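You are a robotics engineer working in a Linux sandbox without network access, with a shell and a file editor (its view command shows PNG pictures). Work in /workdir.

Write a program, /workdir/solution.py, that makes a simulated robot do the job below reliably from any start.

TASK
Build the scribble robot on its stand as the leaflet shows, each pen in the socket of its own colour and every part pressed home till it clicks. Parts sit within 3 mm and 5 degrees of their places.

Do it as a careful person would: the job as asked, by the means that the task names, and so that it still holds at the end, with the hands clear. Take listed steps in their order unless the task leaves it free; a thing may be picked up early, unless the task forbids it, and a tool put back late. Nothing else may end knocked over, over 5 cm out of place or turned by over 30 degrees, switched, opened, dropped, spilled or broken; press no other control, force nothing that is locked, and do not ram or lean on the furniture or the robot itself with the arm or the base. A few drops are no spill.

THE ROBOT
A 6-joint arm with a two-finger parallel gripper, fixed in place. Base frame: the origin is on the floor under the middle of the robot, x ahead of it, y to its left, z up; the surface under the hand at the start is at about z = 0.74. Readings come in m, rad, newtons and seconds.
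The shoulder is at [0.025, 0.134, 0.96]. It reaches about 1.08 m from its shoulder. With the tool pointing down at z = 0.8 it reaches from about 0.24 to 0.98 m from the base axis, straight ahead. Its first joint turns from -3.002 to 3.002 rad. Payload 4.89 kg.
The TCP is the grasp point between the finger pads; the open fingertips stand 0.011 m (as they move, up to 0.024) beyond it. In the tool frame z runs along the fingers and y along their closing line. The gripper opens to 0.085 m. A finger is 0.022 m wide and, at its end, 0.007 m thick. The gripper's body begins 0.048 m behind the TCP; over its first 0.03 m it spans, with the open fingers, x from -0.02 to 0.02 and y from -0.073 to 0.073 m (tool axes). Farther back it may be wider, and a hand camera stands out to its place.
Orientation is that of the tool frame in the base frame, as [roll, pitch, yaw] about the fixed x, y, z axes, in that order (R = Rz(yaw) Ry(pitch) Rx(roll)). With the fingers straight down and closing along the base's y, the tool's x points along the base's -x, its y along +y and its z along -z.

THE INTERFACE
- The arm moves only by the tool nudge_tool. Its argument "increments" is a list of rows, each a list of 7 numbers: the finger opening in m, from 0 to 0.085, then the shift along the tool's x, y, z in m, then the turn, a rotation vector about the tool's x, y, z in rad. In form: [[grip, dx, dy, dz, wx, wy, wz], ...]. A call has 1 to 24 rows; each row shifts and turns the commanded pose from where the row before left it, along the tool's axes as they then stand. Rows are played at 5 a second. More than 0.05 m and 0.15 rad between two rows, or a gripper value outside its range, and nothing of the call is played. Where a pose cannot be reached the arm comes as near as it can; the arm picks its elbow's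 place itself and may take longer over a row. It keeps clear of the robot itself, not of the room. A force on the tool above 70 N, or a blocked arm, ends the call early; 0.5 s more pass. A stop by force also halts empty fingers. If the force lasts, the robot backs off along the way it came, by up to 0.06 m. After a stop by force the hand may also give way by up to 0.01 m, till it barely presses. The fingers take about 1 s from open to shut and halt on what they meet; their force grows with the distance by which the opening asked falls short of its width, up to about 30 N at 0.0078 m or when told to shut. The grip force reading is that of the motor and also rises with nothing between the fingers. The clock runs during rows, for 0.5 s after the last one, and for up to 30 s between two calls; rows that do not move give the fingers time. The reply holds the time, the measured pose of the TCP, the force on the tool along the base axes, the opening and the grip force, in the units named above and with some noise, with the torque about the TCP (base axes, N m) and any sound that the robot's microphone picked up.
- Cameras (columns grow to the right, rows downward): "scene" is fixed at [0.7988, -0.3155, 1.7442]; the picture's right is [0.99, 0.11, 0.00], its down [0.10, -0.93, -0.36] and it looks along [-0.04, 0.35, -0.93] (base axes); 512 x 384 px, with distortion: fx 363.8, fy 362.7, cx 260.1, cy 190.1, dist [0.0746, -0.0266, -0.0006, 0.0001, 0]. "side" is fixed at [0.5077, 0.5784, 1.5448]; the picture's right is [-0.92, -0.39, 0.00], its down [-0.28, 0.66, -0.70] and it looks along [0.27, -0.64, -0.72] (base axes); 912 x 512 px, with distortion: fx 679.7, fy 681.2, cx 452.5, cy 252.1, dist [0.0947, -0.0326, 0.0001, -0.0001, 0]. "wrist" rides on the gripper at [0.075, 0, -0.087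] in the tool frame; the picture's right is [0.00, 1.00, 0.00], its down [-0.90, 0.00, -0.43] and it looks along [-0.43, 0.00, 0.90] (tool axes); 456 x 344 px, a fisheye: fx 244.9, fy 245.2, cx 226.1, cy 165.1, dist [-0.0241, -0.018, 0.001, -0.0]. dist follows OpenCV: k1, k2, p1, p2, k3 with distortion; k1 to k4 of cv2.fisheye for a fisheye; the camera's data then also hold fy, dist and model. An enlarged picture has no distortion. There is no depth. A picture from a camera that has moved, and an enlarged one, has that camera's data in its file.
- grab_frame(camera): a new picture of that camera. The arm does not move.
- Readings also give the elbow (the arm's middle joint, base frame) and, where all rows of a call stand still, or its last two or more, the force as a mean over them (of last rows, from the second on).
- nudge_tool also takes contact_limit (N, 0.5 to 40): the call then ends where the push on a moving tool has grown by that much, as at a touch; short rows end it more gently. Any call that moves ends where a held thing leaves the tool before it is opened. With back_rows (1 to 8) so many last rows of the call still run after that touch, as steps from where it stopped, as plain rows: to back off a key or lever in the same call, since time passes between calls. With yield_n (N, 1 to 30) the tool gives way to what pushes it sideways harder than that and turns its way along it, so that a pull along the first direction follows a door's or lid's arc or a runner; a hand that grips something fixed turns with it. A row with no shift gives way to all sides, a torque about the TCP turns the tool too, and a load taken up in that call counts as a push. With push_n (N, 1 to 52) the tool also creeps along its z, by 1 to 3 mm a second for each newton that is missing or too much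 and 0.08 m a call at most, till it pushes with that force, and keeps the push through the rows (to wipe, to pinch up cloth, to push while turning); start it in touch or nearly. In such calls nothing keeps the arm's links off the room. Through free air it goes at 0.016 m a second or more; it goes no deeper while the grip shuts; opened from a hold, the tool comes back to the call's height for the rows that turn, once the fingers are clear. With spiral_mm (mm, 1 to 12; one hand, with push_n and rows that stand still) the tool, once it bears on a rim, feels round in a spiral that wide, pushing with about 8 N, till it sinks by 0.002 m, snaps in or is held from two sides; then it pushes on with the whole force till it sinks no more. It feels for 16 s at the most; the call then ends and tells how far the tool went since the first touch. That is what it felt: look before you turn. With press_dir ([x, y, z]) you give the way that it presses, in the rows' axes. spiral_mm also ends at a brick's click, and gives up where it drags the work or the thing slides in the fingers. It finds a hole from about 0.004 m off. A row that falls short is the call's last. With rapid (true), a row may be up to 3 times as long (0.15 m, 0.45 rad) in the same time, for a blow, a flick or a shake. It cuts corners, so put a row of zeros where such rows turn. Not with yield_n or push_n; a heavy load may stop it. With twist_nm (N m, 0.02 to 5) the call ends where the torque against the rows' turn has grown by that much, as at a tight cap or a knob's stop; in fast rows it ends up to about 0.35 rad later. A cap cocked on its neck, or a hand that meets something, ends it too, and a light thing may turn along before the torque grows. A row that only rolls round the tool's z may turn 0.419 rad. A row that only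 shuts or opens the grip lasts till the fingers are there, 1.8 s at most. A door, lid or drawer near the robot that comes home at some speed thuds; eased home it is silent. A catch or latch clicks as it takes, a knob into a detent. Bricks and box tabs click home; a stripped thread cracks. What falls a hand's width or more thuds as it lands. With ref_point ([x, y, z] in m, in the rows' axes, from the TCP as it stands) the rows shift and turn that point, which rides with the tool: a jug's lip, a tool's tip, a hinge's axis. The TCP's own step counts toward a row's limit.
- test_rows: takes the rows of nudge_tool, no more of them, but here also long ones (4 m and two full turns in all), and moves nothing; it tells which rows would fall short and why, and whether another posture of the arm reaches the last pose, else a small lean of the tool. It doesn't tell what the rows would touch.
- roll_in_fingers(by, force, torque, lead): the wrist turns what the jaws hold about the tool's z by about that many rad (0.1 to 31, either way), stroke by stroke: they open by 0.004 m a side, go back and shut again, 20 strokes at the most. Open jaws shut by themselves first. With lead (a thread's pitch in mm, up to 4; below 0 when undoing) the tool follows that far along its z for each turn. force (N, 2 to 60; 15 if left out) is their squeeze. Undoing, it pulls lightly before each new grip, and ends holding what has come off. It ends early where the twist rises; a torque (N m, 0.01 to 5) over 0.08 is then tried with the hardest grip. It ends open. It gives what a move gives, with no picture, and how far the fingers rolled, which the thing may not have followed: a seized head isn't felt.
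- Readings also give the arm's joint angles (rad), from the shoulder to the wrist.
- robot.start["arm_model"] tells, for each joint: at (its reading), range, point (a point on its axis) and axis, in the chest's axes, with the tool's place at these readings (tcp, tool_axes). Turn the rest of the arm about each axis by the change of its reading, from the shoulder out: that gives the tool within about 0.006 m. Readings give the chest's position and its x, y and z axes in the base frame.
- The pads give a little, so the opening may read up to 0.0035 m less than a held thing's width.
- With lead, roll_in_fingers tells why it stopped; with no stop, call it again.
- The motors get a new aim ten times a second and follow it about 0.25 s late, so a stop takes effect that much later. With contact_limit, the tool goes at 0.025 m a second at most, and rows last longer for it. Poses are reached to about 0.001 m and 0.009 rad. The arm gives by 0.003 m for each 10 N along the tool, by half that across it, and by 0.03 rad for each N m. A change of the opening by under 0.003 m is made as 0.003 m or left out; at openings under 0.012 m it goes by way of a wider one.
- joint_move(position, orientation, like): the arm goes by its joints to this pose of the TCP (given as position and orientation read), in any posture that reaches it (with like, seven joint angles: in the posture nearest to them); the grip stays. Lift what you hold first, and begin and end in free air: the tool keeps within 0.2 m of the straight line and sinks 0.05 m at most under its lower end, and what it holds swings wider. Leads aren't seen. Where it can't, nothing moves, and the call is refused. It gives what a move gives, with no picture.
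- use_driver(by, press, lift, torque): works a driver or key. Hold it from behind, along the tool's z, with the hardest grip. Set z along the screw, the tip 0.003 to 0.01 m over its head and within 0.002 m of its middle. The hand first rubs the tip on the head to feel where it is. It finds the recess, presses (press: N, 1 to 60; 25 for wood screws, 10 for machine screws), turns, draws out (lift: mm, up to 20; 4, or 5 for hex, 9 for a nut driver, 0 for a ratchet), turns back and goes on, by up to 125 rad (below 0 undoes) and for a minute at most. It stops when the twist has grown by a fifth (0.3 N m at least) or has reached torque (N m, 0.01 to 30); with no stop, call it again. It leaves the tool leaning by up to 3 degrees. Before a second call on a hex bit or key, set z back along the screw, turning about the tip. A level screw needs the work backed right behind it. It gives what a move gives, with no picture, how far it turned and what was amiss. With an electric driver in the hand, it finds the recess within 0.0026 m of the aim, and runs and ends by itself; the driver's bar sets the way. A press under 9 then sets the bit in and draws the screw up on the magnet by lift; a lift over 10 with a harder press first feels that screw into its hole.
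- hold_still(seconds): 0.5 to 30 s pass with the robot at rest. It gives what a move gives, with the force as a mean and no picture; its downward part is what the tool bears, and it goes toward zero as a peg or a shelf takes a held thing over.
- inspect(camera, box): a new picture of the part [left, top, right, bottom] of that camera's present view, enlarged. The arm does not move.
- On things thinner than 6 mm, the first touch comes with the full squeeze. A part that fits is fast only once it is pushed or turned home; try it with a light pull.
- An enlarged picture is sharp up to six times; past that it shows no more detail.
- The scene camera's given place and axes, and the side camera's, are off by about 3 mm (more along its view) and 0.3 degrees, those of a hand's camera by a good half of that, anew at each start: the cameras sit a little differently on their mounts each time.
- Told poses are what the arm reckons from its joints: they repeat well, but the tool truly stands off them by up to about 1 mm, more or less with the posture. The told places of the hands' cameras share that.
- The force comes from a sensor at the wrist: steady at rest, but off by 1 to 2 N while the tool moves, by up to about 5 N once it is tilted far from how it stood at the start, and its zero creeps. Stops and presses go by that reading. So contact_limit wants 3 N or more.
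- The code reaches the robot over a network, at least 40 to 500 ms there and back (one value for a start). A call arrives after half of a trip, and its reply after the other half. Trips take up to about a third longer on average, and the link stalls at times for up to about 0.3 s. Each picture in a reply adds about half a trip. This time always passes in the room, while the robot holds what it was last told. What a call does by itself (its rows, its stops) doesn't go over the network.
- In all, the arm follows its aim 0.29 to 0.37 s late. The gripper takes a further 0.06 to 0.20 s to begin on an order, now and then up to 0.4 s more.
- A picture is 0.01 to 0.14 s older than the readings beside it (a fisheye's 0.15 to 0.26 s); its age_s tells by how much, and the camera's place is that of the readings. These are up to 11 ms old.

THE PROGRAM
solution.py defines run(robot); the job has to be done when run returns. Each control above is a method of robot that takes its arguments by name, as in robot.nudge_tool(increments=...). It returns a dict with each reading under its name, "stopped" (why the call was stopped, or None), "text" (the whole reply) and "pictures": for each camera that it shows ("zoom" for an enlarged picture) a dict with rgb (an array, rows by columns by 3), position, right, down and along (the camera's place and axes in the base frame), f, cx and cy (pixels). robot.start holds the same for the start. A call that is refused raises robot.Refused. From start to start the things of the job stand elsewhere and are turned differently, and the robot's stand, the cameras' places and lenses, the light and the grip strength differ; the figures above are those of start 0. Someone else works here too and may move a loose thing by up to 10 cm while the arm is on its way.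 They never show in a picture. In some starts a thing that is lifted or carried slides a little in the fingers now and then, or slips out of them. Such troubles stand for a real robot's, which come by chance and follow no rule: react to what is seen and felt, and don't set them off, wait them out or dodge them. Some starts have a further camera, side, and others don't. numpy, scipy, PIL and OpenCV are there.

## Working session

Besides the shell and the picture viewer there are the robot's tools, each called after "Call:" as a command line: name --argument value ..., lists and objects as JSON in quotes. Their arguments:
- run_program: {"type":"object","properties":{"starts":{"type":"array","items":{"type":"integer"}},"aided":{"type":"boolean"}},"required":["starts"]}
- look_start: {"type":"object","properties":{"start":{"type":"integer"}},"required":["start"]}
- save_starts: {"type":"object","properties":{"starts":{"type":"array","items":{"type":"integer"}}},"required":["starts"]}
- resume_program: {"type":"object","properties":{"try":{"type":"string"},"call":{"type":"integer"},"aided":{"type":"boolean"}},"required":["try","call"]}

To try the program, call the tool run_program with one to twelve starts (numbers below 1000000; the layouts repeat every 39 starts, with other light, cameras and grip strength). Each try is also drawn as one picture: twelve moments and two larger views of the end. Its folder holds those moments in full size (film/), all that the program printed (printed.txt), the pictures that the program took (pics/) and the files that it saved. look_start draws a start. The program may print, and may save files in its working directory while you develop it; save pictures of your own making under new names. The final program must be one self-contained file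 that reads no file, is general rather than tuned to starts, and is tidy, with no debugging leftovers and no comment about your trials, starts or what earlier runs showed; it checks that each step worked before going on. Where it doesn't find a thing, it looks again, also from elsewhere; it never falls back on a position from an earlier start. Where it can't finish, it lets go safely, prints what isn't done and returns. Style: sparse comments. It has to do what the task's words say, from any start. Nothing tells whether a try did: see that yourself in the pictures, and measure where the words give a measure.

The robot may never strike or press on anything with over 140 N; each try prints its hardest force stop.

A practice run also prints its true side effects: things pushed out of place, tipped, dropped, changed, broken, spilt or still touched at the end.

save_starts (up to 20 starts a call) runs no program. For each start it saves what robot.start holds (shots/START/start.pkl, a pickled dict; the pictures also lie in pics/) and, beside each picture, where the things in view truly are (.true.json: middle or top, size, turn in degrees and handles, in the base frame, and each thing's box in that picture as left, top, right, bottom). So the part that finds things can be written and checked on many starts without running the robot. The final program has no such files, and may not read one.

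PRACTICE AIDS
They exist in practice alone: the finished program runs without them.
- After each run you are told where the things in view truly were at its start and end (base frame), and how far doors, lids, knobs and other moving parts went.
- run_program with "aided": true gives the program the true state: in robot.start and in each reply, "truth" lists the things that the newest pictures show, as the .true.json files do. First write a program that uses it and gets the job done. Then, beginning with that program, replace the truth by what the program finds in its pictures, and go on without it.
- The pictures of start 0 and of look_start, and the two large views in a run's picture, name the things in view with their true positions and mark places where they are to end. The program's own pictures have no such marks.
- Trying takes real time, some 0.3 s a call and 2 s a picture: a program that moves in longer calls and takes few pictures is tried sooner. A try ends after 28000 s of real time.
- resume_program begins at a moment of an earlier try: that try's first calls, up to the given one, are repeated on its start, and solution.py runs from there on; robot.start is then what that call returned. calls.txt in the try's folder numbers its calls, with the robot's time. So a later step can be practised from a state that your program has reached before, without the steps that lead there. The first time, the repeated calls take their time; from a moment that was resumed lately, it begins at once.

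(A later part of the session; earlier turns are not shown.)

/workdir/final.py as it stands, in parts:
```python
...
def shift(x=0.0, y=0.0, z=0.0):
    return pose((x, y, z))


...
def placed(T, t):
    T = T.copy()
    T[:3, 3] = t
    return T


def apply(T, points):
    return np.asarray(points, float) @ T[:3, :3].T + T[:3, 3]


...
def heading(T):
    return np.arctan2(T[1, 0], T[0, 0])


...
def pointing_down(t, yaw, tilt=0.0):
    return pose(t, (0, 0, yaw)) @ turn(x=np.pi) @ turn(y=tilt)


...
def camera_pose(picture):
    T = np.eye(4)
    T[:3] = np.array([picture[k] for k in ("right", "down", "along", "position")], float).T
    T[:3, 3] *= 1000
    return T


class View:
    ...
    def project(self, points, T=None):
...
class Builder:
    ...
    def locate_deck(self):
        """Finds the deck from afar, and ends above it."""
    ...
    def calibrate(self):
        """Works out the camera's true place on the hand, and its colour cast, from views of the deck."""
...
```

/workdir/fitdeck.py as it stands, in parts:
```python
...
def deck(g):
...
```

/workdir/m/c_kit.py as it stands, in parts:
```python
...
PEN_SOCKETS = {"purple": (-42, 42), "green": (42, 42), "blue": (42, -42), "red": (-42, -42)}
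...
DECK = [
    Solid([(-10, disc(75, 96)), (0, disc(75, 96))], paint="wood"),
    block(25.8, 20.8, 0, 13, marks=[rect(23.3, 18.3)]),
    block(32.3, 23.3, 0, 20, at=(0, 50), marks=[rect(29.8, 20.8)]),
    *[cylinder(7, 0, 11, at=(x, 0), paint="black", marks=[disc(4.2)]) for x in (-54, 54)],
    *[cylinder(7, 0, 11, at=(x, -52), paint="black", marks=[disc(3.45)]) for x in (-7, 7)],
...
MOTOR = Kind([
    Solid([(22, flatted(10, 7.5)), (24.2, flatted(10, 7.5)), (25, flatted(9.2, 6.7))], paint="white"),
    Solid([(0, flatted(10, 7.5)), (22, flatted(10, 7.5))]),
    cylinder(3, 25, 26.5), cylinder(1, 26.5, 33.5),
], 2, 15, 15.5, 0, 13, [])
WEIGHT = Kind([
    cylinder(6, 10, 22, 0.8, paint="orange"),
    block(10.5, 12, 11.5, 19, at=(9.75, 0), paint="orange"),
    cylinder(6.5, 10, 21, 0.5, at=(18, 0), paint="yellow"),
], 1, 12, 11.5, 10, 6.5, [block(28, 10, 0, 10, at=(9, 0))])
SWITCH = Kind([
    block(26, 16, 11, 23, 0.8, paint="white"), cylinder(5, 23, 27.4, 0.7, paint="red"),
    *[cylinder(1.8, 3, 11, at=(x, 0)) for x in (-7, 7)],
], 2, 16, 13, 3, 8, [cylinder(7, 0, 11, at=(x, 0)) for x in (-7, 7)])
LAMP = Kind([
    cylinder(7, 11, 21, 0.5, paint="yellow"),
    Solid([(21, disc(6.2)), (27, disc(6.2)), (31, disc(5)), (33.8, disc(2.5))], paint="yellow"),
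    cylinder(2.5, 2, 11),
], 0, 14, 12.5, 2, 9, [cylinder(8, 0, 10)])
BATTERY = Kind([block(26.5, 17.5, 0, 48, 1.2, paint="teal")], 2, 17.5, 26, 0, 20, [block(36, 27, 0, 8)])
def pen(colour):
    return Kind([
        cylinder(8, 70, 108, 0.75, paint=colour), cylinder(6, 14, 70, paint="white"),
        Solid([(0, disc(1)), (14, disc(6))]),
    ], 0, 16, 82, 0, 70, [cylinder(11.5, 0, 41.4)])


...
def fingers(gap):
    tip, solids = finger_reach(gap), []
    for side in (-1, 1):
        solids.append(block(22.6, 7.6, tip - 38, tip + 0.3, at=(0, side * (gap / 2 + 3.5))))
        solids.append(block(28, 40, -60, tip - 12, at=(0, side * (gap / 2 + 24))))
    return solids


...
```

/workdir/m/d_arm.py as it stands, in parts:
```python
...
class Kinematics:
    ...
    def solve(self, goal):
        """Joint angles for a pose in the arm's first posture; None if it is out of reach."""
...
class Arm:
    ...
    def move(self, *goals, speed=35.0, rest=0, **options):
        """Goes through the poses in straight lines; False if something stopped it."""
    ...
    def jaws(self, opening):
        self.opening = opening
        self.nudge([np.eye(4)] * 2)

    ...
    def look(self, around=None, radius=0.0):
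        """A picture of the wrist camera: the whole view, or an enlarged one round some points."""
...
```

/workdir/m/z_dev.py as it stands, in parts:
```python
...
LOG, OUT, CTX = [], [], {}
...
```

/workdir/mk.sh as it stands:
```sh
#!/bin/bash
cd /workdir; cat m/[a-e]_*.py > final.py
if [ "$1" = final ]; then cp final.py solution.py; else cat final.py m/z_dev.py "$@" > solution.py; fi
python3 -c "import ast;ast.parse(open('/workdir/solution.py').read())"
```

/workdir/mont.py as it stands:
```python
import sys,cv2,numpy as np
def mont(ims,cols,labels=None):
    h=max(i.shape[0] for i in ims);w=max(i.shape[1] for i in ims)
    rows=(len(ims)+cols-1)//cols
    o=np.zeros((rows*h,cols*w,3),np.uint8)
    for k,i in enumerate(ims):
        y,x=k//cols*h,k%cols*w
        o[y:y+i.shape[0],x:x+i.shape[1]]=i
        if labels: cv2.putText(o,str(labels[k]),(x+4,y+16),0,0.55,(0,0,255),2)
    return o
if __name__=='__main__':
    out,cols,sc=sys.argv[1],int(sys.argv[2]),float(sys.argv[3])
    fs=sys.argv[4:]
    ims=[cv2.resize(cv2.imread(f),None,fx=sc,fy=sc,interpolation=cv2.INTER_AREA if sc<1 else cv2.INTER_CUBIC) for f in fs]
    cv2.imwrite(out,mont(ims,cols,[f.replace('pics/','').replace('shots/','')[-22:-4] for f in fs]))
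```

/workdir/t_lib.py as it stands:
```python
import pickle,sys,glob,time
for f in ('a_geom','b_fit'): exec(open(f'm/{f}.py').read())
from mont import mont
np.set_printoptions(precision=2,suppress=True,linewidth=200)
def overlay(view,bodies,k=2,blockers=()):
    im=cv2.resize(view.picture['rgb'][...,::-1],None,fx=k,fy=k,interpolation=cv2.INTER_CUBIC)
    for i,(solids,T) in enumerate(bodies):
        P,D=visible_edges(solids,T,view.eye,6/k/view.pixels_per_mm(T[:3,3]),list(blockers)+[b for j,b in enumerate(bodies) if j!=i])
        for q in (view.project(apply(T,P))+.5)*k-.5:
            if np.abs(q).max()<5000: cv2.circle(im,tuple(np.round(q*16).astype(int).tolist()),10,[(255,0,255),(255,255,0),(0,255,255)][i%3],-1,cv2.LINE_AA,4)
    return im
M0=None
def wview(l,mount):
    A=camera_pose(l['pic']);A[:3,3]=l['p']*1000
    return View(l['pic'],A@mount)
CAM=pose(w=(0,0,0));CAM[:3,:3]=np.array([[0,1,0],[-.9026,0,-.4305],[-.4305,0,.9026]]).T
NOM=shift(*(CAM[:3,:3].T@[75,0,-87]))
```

Call:
run_program --starts '[0,28]' --aided true

```text
start 0: the program ran to its end; ended at 229 s after 170 calls; force stops 0; side effects: none; picture: runs/014_start0/film.png
truly, at the start (base frame, m): red felt pen middle [0.665, 0.198, 0.819], turned -45.0 degrees; blue felt pen middle [0.58, 0.113, 0.819], turned -45.0 degrees; green felt pen middle [0.708, 0.24, 0.819], turned -45.0 degrees; purple felt pen middle [0.623, 0.155, 0.819], turned -45.0 degrees; shaker motor middle [0.87, -0.17, 0.782], turned -45.0 degrees; off-centre weight middle [0.926, -0.226, 0.781], turned -45.0 degrees; teal block battery middle [0.937, -0.11, 0.789], turned -45.0 degrees; plug-in switch middle [0.993, -0.159, 0.78], turned -45.0 degrees; plug-in lamp middle [0.654, 0.074,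 0.783], turned -45.0 degrees; plug-in lamp middle [0.704, 0.124, 0.783], turned -45.0 degrees
truly, at the end (base frame, m): red felt pen middle [0.665, 0.198, 0.819], turned -45.0 degrees; blue felt pen middle [0.58, 0.113, 0.819], turned -45.0 degrees; green felt pen middle [0.707, 0.24, 0.819], turned -45.0 degrees; purple felt pen middle [0.843, 0.153, 0.772], turned 61.0 degrees; shaker motor middle [0.843, -0.019, 0.835], turned -121.0 degrees; off-centre weight middle [0.827, 0.005, 0.839], turned -24.0 degrees; teal block battery middle [0.857, 0.042, 0.848], turned -45.0 degrees; plug-in switch middle [0.823, -0.084, 0.778], turned -5.0 degrees; plug-in lamp middle [0.86, -0.031, 0.843], turned -54.0 degrees; plug-in lamp middle [0.764, 0.047, 0.831], turned -145.0 degrees; round deck middle [0.822, 0.007, 0.829], turned -45.0 degrees; scribble robot board middle [0.813, 0.0, 0.782], turned -45.0 degrees; scribble robot leaflet middle [1.027, 0.245, 0.873], turned -46.0 degrees
Traceback (most recent call last):
  File "solution.py", line 963, in run
    _run(robot)
    ~~~~^^^^^^^
  File "solution.py", line 895, in run
    Builder(robot).build()
    ~~~~~~~~~~~~~~~~~~~~^^
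  File "solution.py", line 890, in build
    self.fetch(part)
    ~~~~~~~~~~^^^^^^
  File "solution.py", line 946, in g
    return f(self, *a, **k)
  File "solution.py", line 840, in fetch
    grasp = self.plan(part)
  File "solution.py", line 806, in plan
    pick, put = part.T @ grasp, self.deck @ part.seat @ grasp
                ~~~~~~~^~~~~~~
ValueError: matmul: Input operand 0 does not have enough dimensions (has 0, gufunc core with signature (n?,k),(k,m?)->(n?,m?) requires 1)

[]

start 28: the program ran to its end; ended at 277 s after 165 calls; force stops 0; side effects: none; picture: runs/014_start28/film.png
truly, at the start (base frame, m): red felt pen middle [0.7, 0.233, 0.819], turned -45.0 degrees; blue felt pen middle [0.616, 0.148, 0.819], turned -45.0 degrees; green felt pen middle [0.743, 0.276, 0.819], turned -45.0 degrees; purple felt pen middle [0.658, 0.191, 0.819], turned -45.0 degrees; shaker motor middle [0.905, -0.134, 0.782], turned -45.0 degrees; off-centre weight middle [0.961, -0.19, 0.781], turned -45.0 degrees; teal block battery middle [0.972, -0.074, 0.789], turned -45.0 degrees; plug-in switch middle [1.029, -0.124, 0.78], turned -45.0 degrees; plug-in lamp middle [0.689, 0.11, 0.783], turned -45.0 degrees; plug-in lamp middle [0.739, 0.159, 0.783], turned -45.0 degrees
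truly, at the end (base frame, m): red felt pen middle [0.7, 0.233, 0.819], turned -45.0 degrees; blue felt pen middle [0.615, 0.148, 0.819], turned -45.0 degrees; green felt pen middle [0.743, 0.276, 0.819], turned -45.0 degrees; purple felt pen middle [0.868, 0.166, 0.772], turned -106.0 degrees; shaker motor middle [0.854, 0.046, 0.844], turned -36.0 degrees; off-centre weight middle [0.875, 0.004, 0.83], turned 102.0 degrees; teal block battery middle [0.894, 0.077, 0.848], turned -47.0 degrees; plug-in switch middle [0.819, 0.006, 0.84], turned -46.0 degrees; plug-in lamp middle [0.894, 0.003, 0.842], turned -46.0 degrees; plug-in lamp middle [0.82, 0.081, 0.842], turned -45.0 degrees; round deck middle [0.857, 0.042, 0.829], turned -46.0 degrees; scribble robot board middle [0.849, 0.035, 0.782], turned -45.0 degrees; scribble robot leaflet middle [1.095, 0.218, 0.873], turned -44.0 degrees
Traceback (most recent call last):
  File "solution.py", line 963, in run
    _run(robot)
    ~~~~^^^^^^^
  File "solution.py", line 895, in run
    Builder(robot).build()
    ~~~~~~~~~~~~~~~~~~~~^^
  File "solution.py", line 890, in build
    self.fetch(part)
    ~~~~~~~~~~^^^^^^
  File "solution.py", line 946, in g
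    return f(self, *a, **k)
  File "solution.py", line 840, in fetch
    grasp = self.plan(part)
  File "solution.py", line 806, in plan
    pick, put = part.T @ grasp, self.deck @ part.seat @ grasp
                ~~~~~~~^~~~~~~
ValueError: matmul: Input operand 0 does not have enough dimensions (has 0, gufunc core with signature (n?,k),(k,m?)->(n?,m?) requires 1)

[]
```

```bash
cd /workdir; cut -c1-200 runs/014_start0/trace.txt | head -110; cat > ov.py <<'E'
exec(open('t_lib.py').read());exec(open('m/c_kit.py').read())
KINDS={'deck':DECK,'motor':MOTOR.solids,'weight':WEIGHT.solids,'switch':SWITCH.solids,'first lamp':LAMP.solids,'second lamp':LAMP.solids,'battery':BATTERY.solids,**{c+' pen':pen(c).solids for c in PEN_SOCKETS}}
if __name__=='__main__':
    L=pickle.load(open(f'runs/{sys.argv[1]}/log.pkl','rb'));cols=int(sys.argv[2]);k=float(sys.argv[3]);idx=list(map(int,sys.argv[4:]))
    ims=[]
    for i in idx:
        l=L[i];v=View(l['pic'],l['T'])
        b=[(KINDS[n],B) for n,T,B,s in l['fits'][-1:]]
        ims.append(overlay(v,b+[(fingers(l['gap']),l['tool'])],k))
    cv2.imwrite('v/a.png',mont(ims,cols,idx))
E
```

```text
== locate_deck t0
  #1 deck  sc 0.62 sh 0.96  d [0.37 0.52 2.49] [ 0.   0.  -3.1]
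== calibrate t6
  #2 deck  sc 0.67 sh 0.96  d [ 0.04 -0.23  0.24] [ 0.  0. -0.]
  #3 deck  sc 0.73 sh 0.94  d [0.66 1.99 0.82] [-0. -0.  0.]
  #4 deck  sc 0.73 sh 0.97  d [ 1.63 -0.19 -0.91] [-0.1  0.   0. ]
    mount [-0.2   1.01  3.58] [ 0.1  0.  -0.1] deck [820.1    7.19 823.72] [ -0.1  -0.  -44.9] [0.95 1.   1.15]
== locate_deck t16
  #7 deck  sc 0.64 sh 0.93  d [-0.92  0.78 -0.12] [-0.1  0.   3.1]
== survey t20
    motor [160.43 -79.94   0.  ] [0. 0. 0.]
    weight [230.44 -80.71   0.  ] [0. 0. 0.]
    switch [240.42  14.03   0.  ] [0. 0. 0.]
    first lamp [-164.11  -59.15    0.  ] [0. 0. 0.]
    second lamp [-164.05   10.14    0.  ] [0. 0. 0.]
    battery [168.29  11.27   0.  ] [0. 0. 0.]
    purple pen [-243.98  -24.43    0.  ] [0. 0. 0.]
    green pen None
    blue pen [-245.45  -83.83    0.  ] [0. 0. 0.]
    red pen [-243.93   36.38    0.  ] [0. 0. 0.]
== fetch motor t20
  #10 motor sc 0.77 sh 0.76  d [-0.   -0.27  0.03] [ 0.2  0.5 -0.2]  on board [159.58 -80.22   0.03] [ 0.2  0.5 -0.2]
    t32 {'contact_limit': 5}  F [-0.3, 0.4, 0.5] gap 29.1 [] 
  #11 grip  sc 0.76 sh 0.49  y -0.10  d [-6.31  0.1  -7.67] [0.3 0.6 0.8] | vs seat [153.21 -89.98 -66.67] [0.5 1.1 0.6]
== insert motor t35
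  #12 deck  sc 0.60 sh 0.93  d [ 0.07 -0.16 -0.12] [ 0.1 -0.1  0. ]
  #13 grip  sc 0.72 sh 0.35  y -0.28  d [-4.71  0.19 -6.23] [ 0.  -1.2  4.7] | vs seat [-5.41  0.79 31.48] [ 0.1 -1.2  4.9]
  #14 deck  sc 0.61 sh 0.94  d [-0.06  0.06 -0.1 ] [-0.1  0.   0. ]
  #15 grip  sc 0.66 sh 0.35  y -0.75  d [-4.79  0.88 -4.35] [0.9 3.7 0.7] | vs seat [-5.26  1.37 11.35] [1.3 3.6 0.6]
    t44 {'contact_limit': 5} [ 0.17 -0.58 -2.18] [-0.3  0.2  0.1] F [-0.1, 0.2, 0.7] gap 14.7 [] 
    t46 {'contact_limit': 18} [ 0.74 -0.43 -7.08] [-0.3  0.2  0.1] F [-0.3, 0.2, 0.1] gap 14.7 [] stopped in row 7: the force on the tool changed by as much a
    t48 {'contact_limit': 26} [ 2.02  0.57 -9.65] [-0.1 -0.6  0.1] F [-0.2, 0.9, 1.7] gap 14.7 [] stopped in row 8: the force on the tool changed by as much a
    t51 {'contact_limit': 34} [  4.64   0.88 -20.52] [-0.2 -0.4  0.1] F [-0.7, 0.0, 3.9] gap 15.2 [] stopped in row 11: the force on the tool changed by as much 
  #16 grip  sc 0.51 sh 0.27  y -0.82  d [ -1.05   0.   -10.02] [-0.4  1.1  0.7] | vs seat [  3.72   1.01 -30.55] [-0.5  0.7  0.8]
  #17 deck  sc 0.65 sh 0.91  d [-0.89  0.34  0.09] [0.1 0.  0. ]
== fetch weight t54
  #18 weight sc 0.82 sh 0.75  d [ 0.23 -0.32  0.  ] [-0.  -0.7 -0.1]  on board [229.82 -80.19   0.  ] [-0.  -0.7 -0.1]
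    t61 {'contact_limit': 5}  F [0.3, 0.4, -0.1] gap 25.9 [] 
  #19 grip  sc 0.51 sh 0.65  y 0.15  d [-0.14  0.07 -0.94] [ 0.3 -0.7  0.2] | vs seat [230.43 -90.69 -76.94] [ 0.4 -1.5  0.1]
== insert weight t63
  #20 deck  sc 0.67 sh 0.95  d [ 0.34  0.2  -0.09] [-0.  -0.1  0. ]
  #21 grip  sc 0.59 sh 0.66  y 0.21  d [ 0.61 -0.06  0.78] [-0.1 -0.3  0.4] | vs seat [ 0.19  0.08 29.58] [ 0.  -0.9  0.4]
  #22 deck  sc 0.68 sh 0.95  d [-0.45  0.18  0.14] [-0.   0.1  0. ]
  #23 grip  sc 0.59 sh 0.69  y 0.23  d [ 0.58 -0.01  0.37] [ 0.  -0.7  0.1] | vs seat [ 1.68 -0.69 10.42] [ 0.1 -1.6  0.4]
    t71 {'contact_limit': 5} [ 0.06 -0.14 -2.38] [ 0.1  0.4 -0.2] F [0.1, 0.6, -0.1] gap 12.0 [] 
    t74 {'contact_limit': 18} [  0.22   0.25 -14.68] [ 0.2  0.  -0.3] F [-0.1, 0.0, 0.7] gap 12.0 [] stopped in row 9: the force on the tool changed by as much a
    t76 {'contact_limit': 26} [  0.6    0.53 -14.88] [ 0.1 -0.5 -0.3] F [0.2, 0.1, 2.8] gap 12.0 [] stopped in row 7: the force on the tool changed by as much a
    t78 {'contact_limit': 34} [  0.6    0.53 -14.98] [ 0.1 -0.3 -0.3] F [-0.5, 0.5, 4.3] gap 12.0 [] stopped in row 9: the force on the tool changed by as much a
  #24 grip  sc 0.49 sh 0.55  y 0.29  d [ 3.53 -0.07  2.45] [ -0.7 -18.4  -0.1] | vs seat [  4.19   0.52 -12.51] [ -0.6 -18.8  -0.5]
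  #25 deck  sc 0.70 sh 0.93  d [ 0.34 -0.01 -0.12] [-0. -0.  0.]
== fetch switch t81
  #26 switch sc 0.83 sh 0.62  d [-0.    0.1   0.02] [ 0.3 -0.2 -0.2]  on board [239.57  14.98   0.02] [ 0.3 -0.2 -0.2]
    t88 {'contact_limit': 5}  F [-0.2, 0.6, 0.5] gap 30.4 [] 
  #27 grip  sc 0.62 sh 0.50  y 0.00  d [-8.77 -0.39 -4.1 ] [ 0.5 18.   0.4] | vs seat [231.43  55.45 -63.32] [ 1.  17.8  0.1]
== insert switch t91
  #28 deck  sc 0.39 sh 0.92  d [ 0.1  -0.28 -0.13] [-0.3 -0.  -0.1]
  #29 grip  sc 0.55 sh 0.48  y -0.01  d [ 0.15  0.01 -0.04] [ 0.1 -0.1 -0.1] | vs seat [ 0.7   0.57 34.17] [ 0.5  0.4 -0.1]
  #30 deck  sc 0.40 sh 0.91  d [ 0.23 -0.02 -0.07] [0. 0. 0.]
  #31 grip  sc 0.55 sh 0.47  y -0.16  d [-0.01  0.14 -2.25] [ 0.1  0.  -0.1] | vs seat [-0.46  0.15  9.13] [ 0.   0.2 -0.2]
    t100 {'contact_limit': 5} [-0.62  0.49  3.61] [-0.   0.3 -0.2] F [-0.8, 0.0, 0.9] gap 16.0 [] stopped in row 1: the force on the tool changed by as much a
    t102 {'contact_limit': 18} [-0.77  0.48  3.61] [ 0.1 -0.3 -0.3] F [-1.3, 0.0, 1.8] gap 16.0 [] stopped in row 5: the force on the tool changed by as much a
    t104 {'contact_limit': 26} [-0.58  0.4   3.39] [ 0.5 -0.2 -0.3] F [-0.5, -0.5, 3.7] gap 16.0 [] stopped in row 7: the force on the tool changed by as much a
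    t106 {'contact_limit': 34} [0.28 0.65 1.73] [ 0.4 -0.5 -0.5] F [-0.9, 0.3, 2.1] gap 16.0 [] stopped in row 9: the force on the tool changed by as much a
  #32 grip  sc 0.57 sh 0.56  y 0.70  d [ 0.38 -0.83  4.14] [-1.4 -0.1 -0.3] | vs seat [ 0.66 -0.13  5.88] [-0.9 -0.7 -0.8]
  #33 deck  sc 0.40 sh 0.92  d [-0.06  0.27  0.1 ] [-0. -0.  0.]
== fetch first lamp t110
  #34 first lamp sc 0.77 sh 0.80  d [ 0.62 -0.19  0.01] [ 0.  -1.9 -0. ]  on board [-164.76  -59.77    0.01] [ 0.  -1.9 -0. ]
    t116 {'contact_limit': 5}  F [-0.3, 0.1, 0.6] gap 28.0 [] 
  #35 grip  sc 0.47 sh 0.46  y 0.36  d [-4.16 -0.93 -5.29] [-0.6  0.8  0.1] | vs seat [-222.52  -70.58  -64.15] [-0.3 -1.1 -0. ]
== insert first lamp t118
  #36 deck  sc 0.50 sh 0.75  d [-0.12 -0.    0.36] [ 0.3 -0.   0. ]
  #37 grip  sc 0.51 sh 0.58  y 0.20  d [ 1.39  0.17 -1.54] [ 0.7 -5.5  0.1] | vs seat [ 2.26 -0.3  30.51] [ 0.6 -5.  -0.4]
  #38 deck  sc 0.58 sh 0.72  d [ 0.17  0.09 -0.34] [ 0.   0.1 -0.1]
  #39 grip  sc 0.51 sh 0.59  y 0.80  d [ 2.96 -0.61  4.8 ] [-1.3  1.9 -0.2] | vs seat [ 3.27 -0.9  16.71] [-1.3  2.  -0.5]
    t128 {'contact_limit': 5} [-0.8  -0.21  4.42] [-0.1  0.2 -0. ] F [-0.2, 0.3, -1.2] gap 14.1 [] stopped in row 1: the force on the tool changed by as much a
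    t130 {'contact_limit': 18} [-0.08  0.14  0.11] [-0.1 -0.1  0. ] F [-0.4, 0.1, 1.7] gap 14.1 [] stopped in row 7: the force on the tool changed by as much a
    t132 {'contact_limit': 26} [ 0.12  0.54 -2.58] [ 0.2  0.1 -0. ] F [0.0, 0.9, 3.2] gap 14.1 [] stopped in row 8: the force on the tool changed by as much a
    t135 {'contact_limit': 34} [ 0.47  0.89 -2.59] [ 0.2  0.1 -0. ] F [1.4, 1.0, 4.0] gap 14.1 [] stopped in row 9: the force on the tool changed by as much a
  #40 grip  sc 0.41 sh 0.44  y 0.63  d [-5.21  0.09  4.81] [-0.2 12.2  0.2] | vs seat [-4.68  1.03  2.23] [ 0.  12.3  0.2]
  #41 deck  sc 0.60 sh 0.59  d [ 0.92 -0.76  0.12] [-0.1  0.   1.6]
== fetch second lamp t138
  #42 first lamp sc 0.76 sh 0.74  d [-0.19  0.23  0.01] [ 0.1 -0.1  0. ]  on board [-165.52    9.96    0.01] [ 0.1 -0.1  0. ]
    t144 {'contact_limit': 5}  F [-0.6, 0.3, 0.4] gap 28.5 [] 
  #43 grip  sc 0.54 sh 0.62  y 0.41  d [-1.68 -0.21  0.95] [-0.4  4.9  0.6] | vs seat [-112.9    -0.6   -57.49] [-0.2  4.9  0.5]
== insert second lamp t147
  #44 deck  sc 0.38 sh 0.96  d [ 0.98 -0.74  0.28] [0.  0.1 1.8]
  #45 grip  sc 0.54 sh 0.41  y 0.26  d [ 2.6   0.15 -4.27] [0.4 5.9 0. ] | vs seat [ 1.78  1.92 29.06] [ 0.5  6.2 -1.8]
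  #46 deck  sc 0.39 sh 0.96  d [ 0.    0.06 -0.07] [ 0.  0. -0.]
  #47 grip  sc 0.57 sh 0.37  y 0.58  d [-10.23  -0.18  -2.72] [-0.5 22.5  0.1] | vs seat [-9.85 -0.49  8.66] [-0.5 23.  -0.2]
    t156 {'contact_limit': 5} [-1.23 -0.8   0.63] [-0.1 -0.   0. ] F [-1.1, 0.1, 1.5] gap 14.1 [] stopped in row 1: the force on the tool changed by as much a
    t158 {'contact_limit': 18} [-0.61 -0.79  0.21] [-0.  -0.7 -0.1] F [-1.3, -0.6, 1.2] gap 14.1 [] stopped in row 5: the force on the tool changed by as much a
    t160 {'contact_limit': 26} [-2.61 -0.8  -6.25] [ 0.  -0.1  0. ] F [-2.2, 0.1, 2.9] gap 14.1 [] stopped in row 8: the force on the tool changed by as much a
    t162 {'contact_limit': 34} [ -1.78   0.46 -11.92] [ 0.1 -0.6 -0.1] F [-4.6, 1.2, 4.2] gap 13.6 [] stopped in row 10: the force on the tool changed by as much 
  #48 grip  sc 0.71 sh 0.40  y 0.35  d [ -4.18   0.47 -13.42] [ 1.  5. -0.] | vs seat [ -5.8    1.   -25.39] [ 1.1  4.4 -0.1]
  #49 deck  sc 0.40 sh 0.92  d [ 0.17  0.33 -0.06] [-0.1 -0.  -0.3]
== fetch battery t166
  #50 battery sc 0.71 sh 0.91  d [ 0.11  0.35 -0.07] [ 0.1 -0.1  0. ]  on board [165.01   9.93  -0.07] [ 0.1 -0.1  0. ]
    t174 {'contact_limit': 5}  F [0.0, 0.2, 0.8] gap 31.2 [] 
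  #51 grip  sc 0.59 sh 0.61  y -1.07  d [-6.18  0.78 -4.29] [ 0.9  3.3 -0.4] | vs seat [157.97 -54.   -63.36] [ 1.1  3.2 -2. ]
== insert battery t176
  #52 deck  sc 0.29 sh 0.87  d [0.14 0.16 0.12] [ 0.1 -0.1  0. ]
  #53 grip  sc 0.68 sh 0.63  y 0.53  d [ 2.99 -1.55  2.34] [-2.2 -1.6  0.7] | vs seat [ 3.14 -0.63 48.17] [-2.2 -0.9  0.6]
  #54 deck  sc 0.28 sh 0.92  d [-0.05 -0.28 -0.14] [-0.  0.  0.]
  #55 grip  sc 0.68 sh 0.58  y 0.24  d [1.26 0.2  3.5 ] [1.2 3.1 0.1] | vs seat [ 0.83 -0.05 26.55] [1.3 3.2 0. ]
    t186 {'contact_limit': 5} [ 0.2  -0.25 16.  ] [-0.   0.3  0.1] F [-0.4, 0.1, -0.2] gap 17.3 [] stopped in row 1: the force on the tool changed by as much a
    t188 {'contact_limit': 18} [ 0.37  0.32 11.51] [ 0.1  0.2 -0.3] F [-1.0, 0.2, -1.0] gap 17.6 [] stopped in row 7: the force on the tool changed by as much a
    t190 {'contact_limit': 26} [0.46 0.59 7.5 ] [ 0.3  0.2 -0.5] F [0.2, -0.2, 2.7] gap 17.6 [] stopped in row 9: the force on the tool changed by as much a
    t193 {'contact_limit': 34} [ 2.11  0.7  -4.17] [ 0.3 -0.4 -0.2] F [-1.5, -1.4, 35.3] gap 17.3 ['heard: snap'] 
  #56 grip  sc 0.64 sh 0.77  y 0.26  d [-1.06 -0.03  3.74] [-0.   0.2 -0.4] | vs seat [ 1.01  0.69 -0.43] [ 0.3 -0.2 -0.6]
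  #57 deck  sc 0.32 sh 0.90  d [-0.12  0.64  0.04] [-0.2 -0.  -1.4]
```

```bash
cd /workdir && python3 ov.py 014_start0 4 0.9 11 13 19 23 27 29 35 37 43 47 51 55
```

```text
(no output)
```

View /workdir/v/a.png

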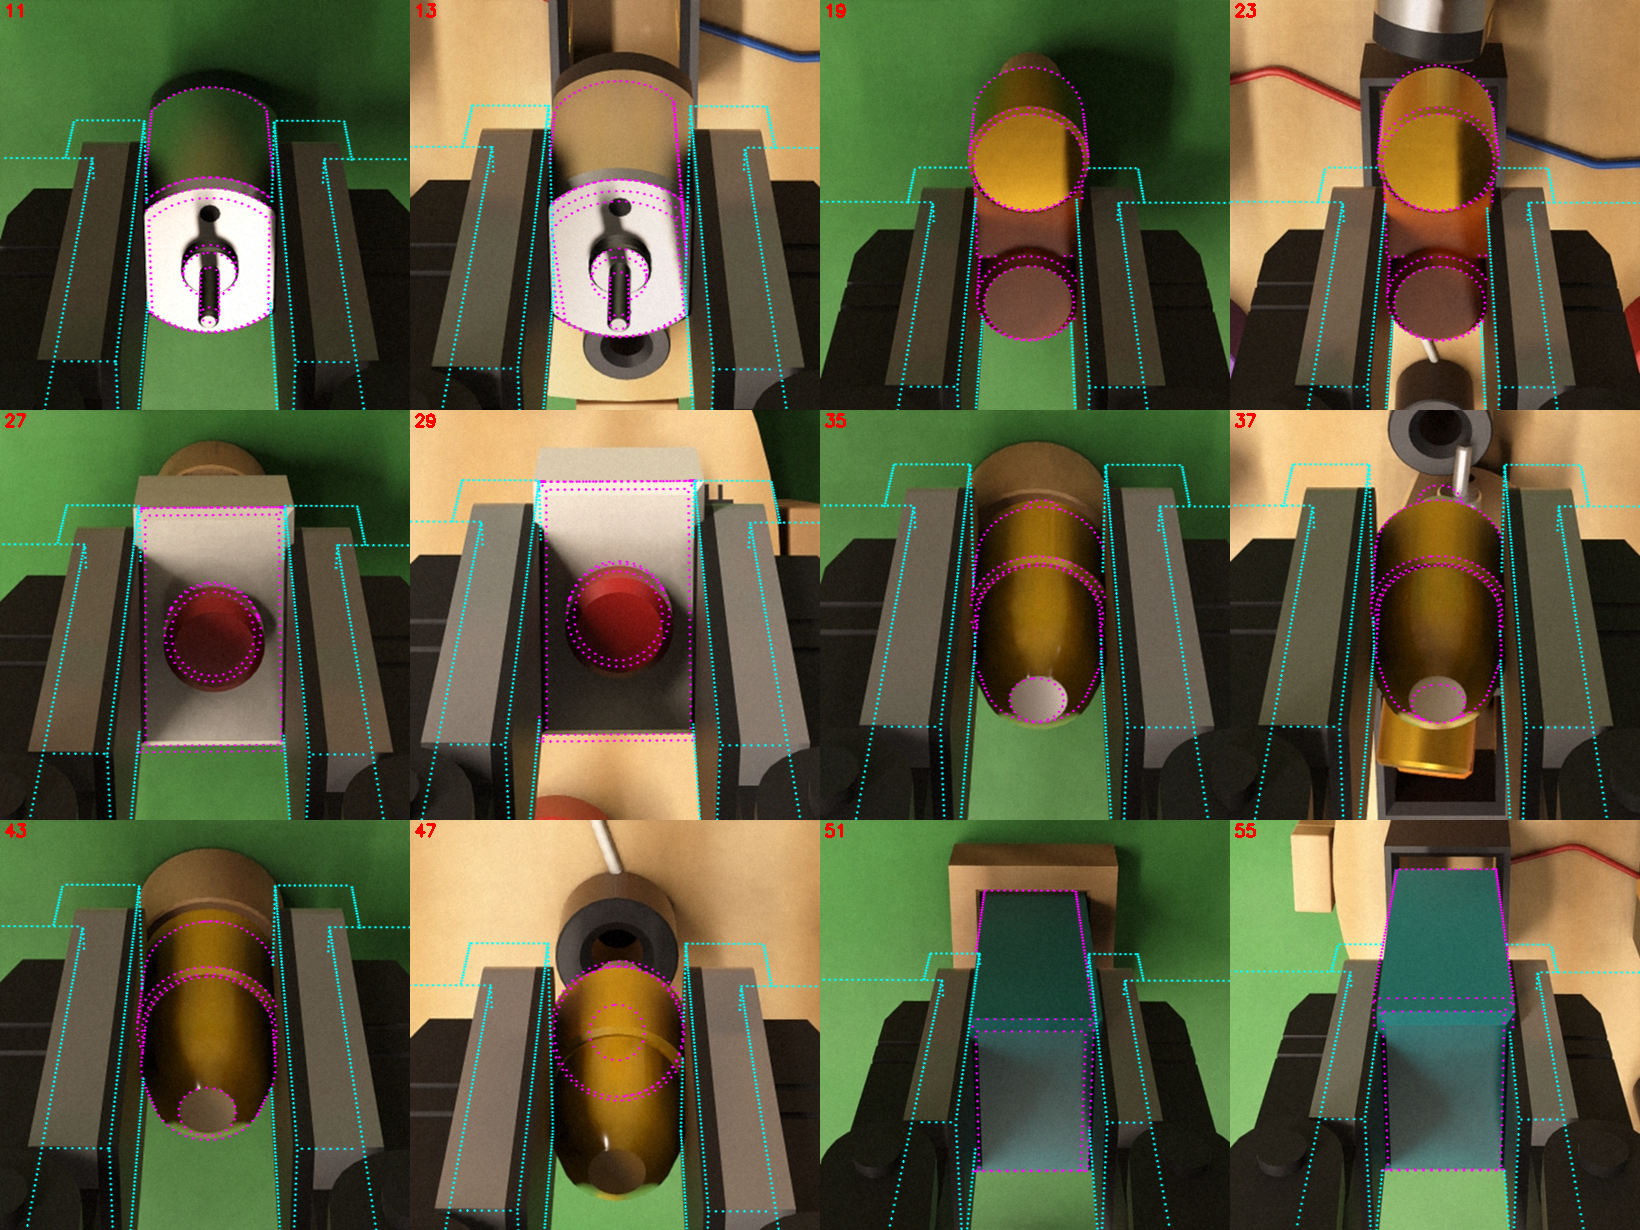

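```bash
cd /workdir && cat > m/x_shapes.py <<'E'
def _run(robot):
    b=Builder(robot);arm=b.arm
    b.locate_deck();b.calibrate()
    Y=heading(b.deck);R=[]
    for nm,kind,uv,mid,rad in [('motor',MOTOR,(160,-80),15,24),('weight',WEIGHT,(230.5,-80),15,26),('switch',SWITCH,(240,15),15,22),('battery',BATTERY,(165,10),24,32),('lamp',LAMP,(-165,-60),17,22),('pen',pen('blue'),(-245,-85),75,45)]:
        T=b.board@shift(*uv,0);c=apply(T,(9 if nm=='weight' else 0,0,mid))
        for yaw,tilt in [(Y,.43),(Y,0),(Y,-.35),(Y-np.pi/2,-.5),(Y-np.pi/2,0),(Y-np.pi/4,-.3)]:
            if nm=='lamp' and yaw==Y and tilt<0: continue
            g=pointing_down(c,yaw,tilt)@shift(10,0,-62 if nm!='pen' else -80)
            if arm.kinematics.solve(g) is None: continue
            arm.move(placed(arm.aim,[*arm.aim[:2,3],930]),placed(g,[*g[:2,3],930]),g,rest=2)
            arm.look(c,rad);LOG[-1].update(tag=nm,part=T)
        tilt=-.5;yaw=Y-np.pi/2 if nm in('lamp','pen') else Y
        g=pointing_down(apply(T,(0,0,kind.tips+5)),yaw,tilt)@shift(z=-24)
        if arm.kinematics.solve(g) is None: continue
        arm.opening=kind.width+14
        h=g@shift(z=-40);arm.move(placed(arm.aim,[*arm.aim[:2,3],930]),placed(h,[*h[:2,3],930]),h);arm.move(g,contact_limit=5);arm.jaws(0)
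        arm.look(c,rad);LOG[-1].update(tag=nm+'_in',part=T);G=inv(arm.T)@T
        up=50 if nm=='pen' else 30
        arm.move(shift(z=up)@g,speed=10,rest=2);arm.look(apply(arm.T@G,(0,0,50 if nm=='pen' else mid)),60 if nm=='pen' else rad);LOG[-1].update(tag=nm+'_up',part=arm.T@G)
        if nm=='pen': arm.look(apply(arm.T@G,(0,0,20)),28);LOG[-1].update(tag=nm+'_up',part=arm.T@G)
        arm.move(g,contact_limit=5);arm.jaws(85);arm.move(h)
    arm.move(placed(arm.aim,[*arm.aim[:2,3],950]),pointing_down((*b.deck[:2,3],1000),Y))
    for gap in (85,45,28,14):
        arm.jaws(gap);arm.look(apply(arm.T,(0,0,0)),60);LOG[-1].update(tag='fingers')
    for yaw in (Y-np.pi/2,Y+.3):
        arm.move(pointing_down((*b.deck[:2,3],950),yaw,-.6),rest=2)
        v=View(robot.start['pictures']['side']);q=v.project(apply(arm.T,(0,0,-90)))
        p=robot.inspect(camera='side',box=[int(max(0,x)) for x in (*q-150,*q+150)])['pictures']['zoom']
        LOG.append(dict(tag='hand',pic=p,T=camera_pose(p),tool=arm.T,gap=arm.gap,fits=[]))
E
./mk.sh m/x_shapes.py
```

```text
(no output)
```

Call:
run_program --starts '[4,10]' --aided true

```text
start 4: the program ran to its end; ended at 232 s after 138 calls; force stops 0; side effects: none; picture: runs/015_start4/film.png
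truly, at the start (base frame, m): red felt pen middle [0.524, 0.198, 0.819], turned -45.0 degrees; blue felt pen middle [0.439, 0.113, 0.819], turned -45.0 degrees; green felt pen middle [0.566, 0.24, 0.819], turned -45.0 degrees; purple felt pen middle [0.481, 0.155, 0.819], turned -45.0 degrees; shaker motor middle [0.728, -0.17, 0.782], turned -45.0 degrees; off-centre weight middle [0.784, -0.226, 0.781], turned -45.0 degrees; teal block battery middle [0.795, -0.11, 0.789], turned -45.0 degrees; plug-in switch middle [0.852, -0.159, 0.78], turned -45.0 degrees; plug-in lamp middle [0.513, 0.074, 0.783], turned -45.0 degrees; plug-in lamp middle [0.562, 0.124, 0.783], turned -45.0 degrees
truly, at the end (base frame, m): red felt pen middle [0.523, 0.198, 0.819], turned -45.0 degrees; blue felt pen middle [0.438, 0.113, 0.819], turned -45.0 degrees; green felt pen middle [0.566, 0.24, 0.819], turned -45.0 degrees; purple felt pen middle [0.481, 0.156, 0.819], turned -45.0 degrees; shaker motor middle [0.728, -0.169, 0.782], turned -46.0 degrees; off-centre weight middle [0.784, -0.226, 0.781], turned -45.0 degrees; teal block battery middle [0.795, -0.109, 0.789], turned -45.0 degrees; plug-in switch middle [0.852, -0.159, 0.78], turned -45.0 degrees; plug-in lamp middle [0.513, 0.074, 0.783], turned -45.0 degrees; plug-in lamp middle [0.562, 0.124, 0.783], turned -45.0 degrees; round deck middle [0.679, 0.007, 0.829], turned -45.0 degrees; scribble robot board middle [0.672, 0.0, 0.782], turned -45.0 degrees; scribble robot leaflet middle [0.912, 0.209, 0.873], turned -43.0 degrees
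[]

start 10: the program ran to its end; ended at 197 s after 116 calls; force stops 0; side effects: none; picture: runs/015_start10/film.png
truly, at the start (base frame, m): red felt pen middle [0.594, 0.198, 0.819], turned -45.0 degrees; blue felt pen middle [0.51, 0.113, 0.819], turned -45.0 degrees; green felt pen middle [0.637, 0.24, 0.819], turned -45.0 degrees; purple felt pen middle [0.552, 0.155, 0.819], turned -45.0 degrees; shaker motor middle [0.799, -0.17, 0.782], turned -45.0 degrees; off-centre weight middle [0.855, -0.226, 0.781], turned -45.0 degrees; teal block battery middle [0.866, -0.11, 0.789], turned -45.0 degrees; plug-in switch middle [0.923, -0.159, 0.78], turned -45.0 degrees; plug-in lamp middle [0.583, 0.074, 0.783], turned -45.0 degrees; plug-in lamp middle [0.633, 0.124, 0.783], turned -45.0 degrees; round deck middle [0.75, 0.007, 0.829], turned -45.0 degrees
truly, at the end (base frame, m): red felt pen middle [0.594, 0.198, 0.819], turned -45.0 degrees; blue felt pen middle [0.508, 0.114, 0.819], turned -46.0 degrees; green felt pen middle [0.636, 0.24, 0.819], turned -45.0 degrees; purple felt pen middle [0.552, 0.156, 0.819], turned -45.0 degrees; shaker motor middle [0.799, -0.17, 0.782], turned -45.0 degrees; off-centre weight middle [0.855, -0.226, 0.781], turned -45.0 degrees; teal block battery middle [0.866, -0.11, 0.789], turned -45.0 degrees; plug-in switch middle [0.923, -0.159, 0.78], turned -45.0 degrees; plug-in lamp middle [0.584, 0.074, 0.783], turned -45.0 degrees; plug-in lamp middle [0.633, 0.124, 0.783], turned -45.0 degrees; round deck middle [0.75, 0.007, 0.829], turned -45.0 degrees; scribble robot board middle [0.742, 0.0, 0.782], turned -45.0 degrees; scribble robot leaflet middle [0.931, 0.266, 0.873], turned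 -49.0 degrees
[]
```

```bash
cd /workdir && python3 - <<'E'
import pickle,cv2
from mont import mont
L=pickle.load(open('runs/015_start4/log.pkl','rb'))
print([(i,l['tag']) for i,l in enumerate(L)][6:])
idx=[i for i,l in enumerate(L) if l['tag'].endswith('_up') or l['tag']=='hand']+[i for i,l in enumerate(L) if l['tag'] in('motor','weight','switch','battery')][3::6]+[i for i,l in enumerate(L) if l['tag']=='lamp'][2:3]+[i for i,l in enumerate(L) if l['tag']=='fingers'][2:3]
cv2.imwrite('v/a.png',mont([cv2.resize(L[i]['pic']['rgb'][...,::-1],(380,380),interpolation=cv2.INTER_AREA) for i in idx],5,idx))
E
```

```text
[(6, 'motor'), (7, 'motor'), (8, 'motor'), (9, 'motor'), (10, 'motor'), (11, 'motor'), (12, 'motor_in'), (13, 'motor_up'), (14, 'weight'), (15, 'weight'), (16, 'weight'), (17, 'weight'), (18, 'weight'), (19, 'weight'), (20, 'weight_in'), (21, 'weight_up'), (22, 'switch'), (23, 'switch'), (24, 'switch'), (25, 'switch'), (26, 'switch'), (27, 'battery'), (28, 'battery'), (29, 'battery'), (30, 'battery'), (31, 'battery'), (32, 'battery'), (33, 'battery_in'), (34, 'battery_up'), (35, 'lamp'), (36, 'lamp'), (37, 'lamp'), (38, 'lamp'), (39, 'lamp'), (40, 'lamp_in'), (41, 'lamp_up'), (42, 'pen'), (43, 'pen'), (44, 'pen'), (45, 'pen'), (46, 'pen'), (47, 'pen'), (48, 'pen_in'), (49, 'pen_up'), (50, 'pen_up'), (51, 'fingers'), (52, 'fingers'), (53, 'fingers'), (54, 'fingers'), (55, 'hand'), (56, 'hand')]
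```

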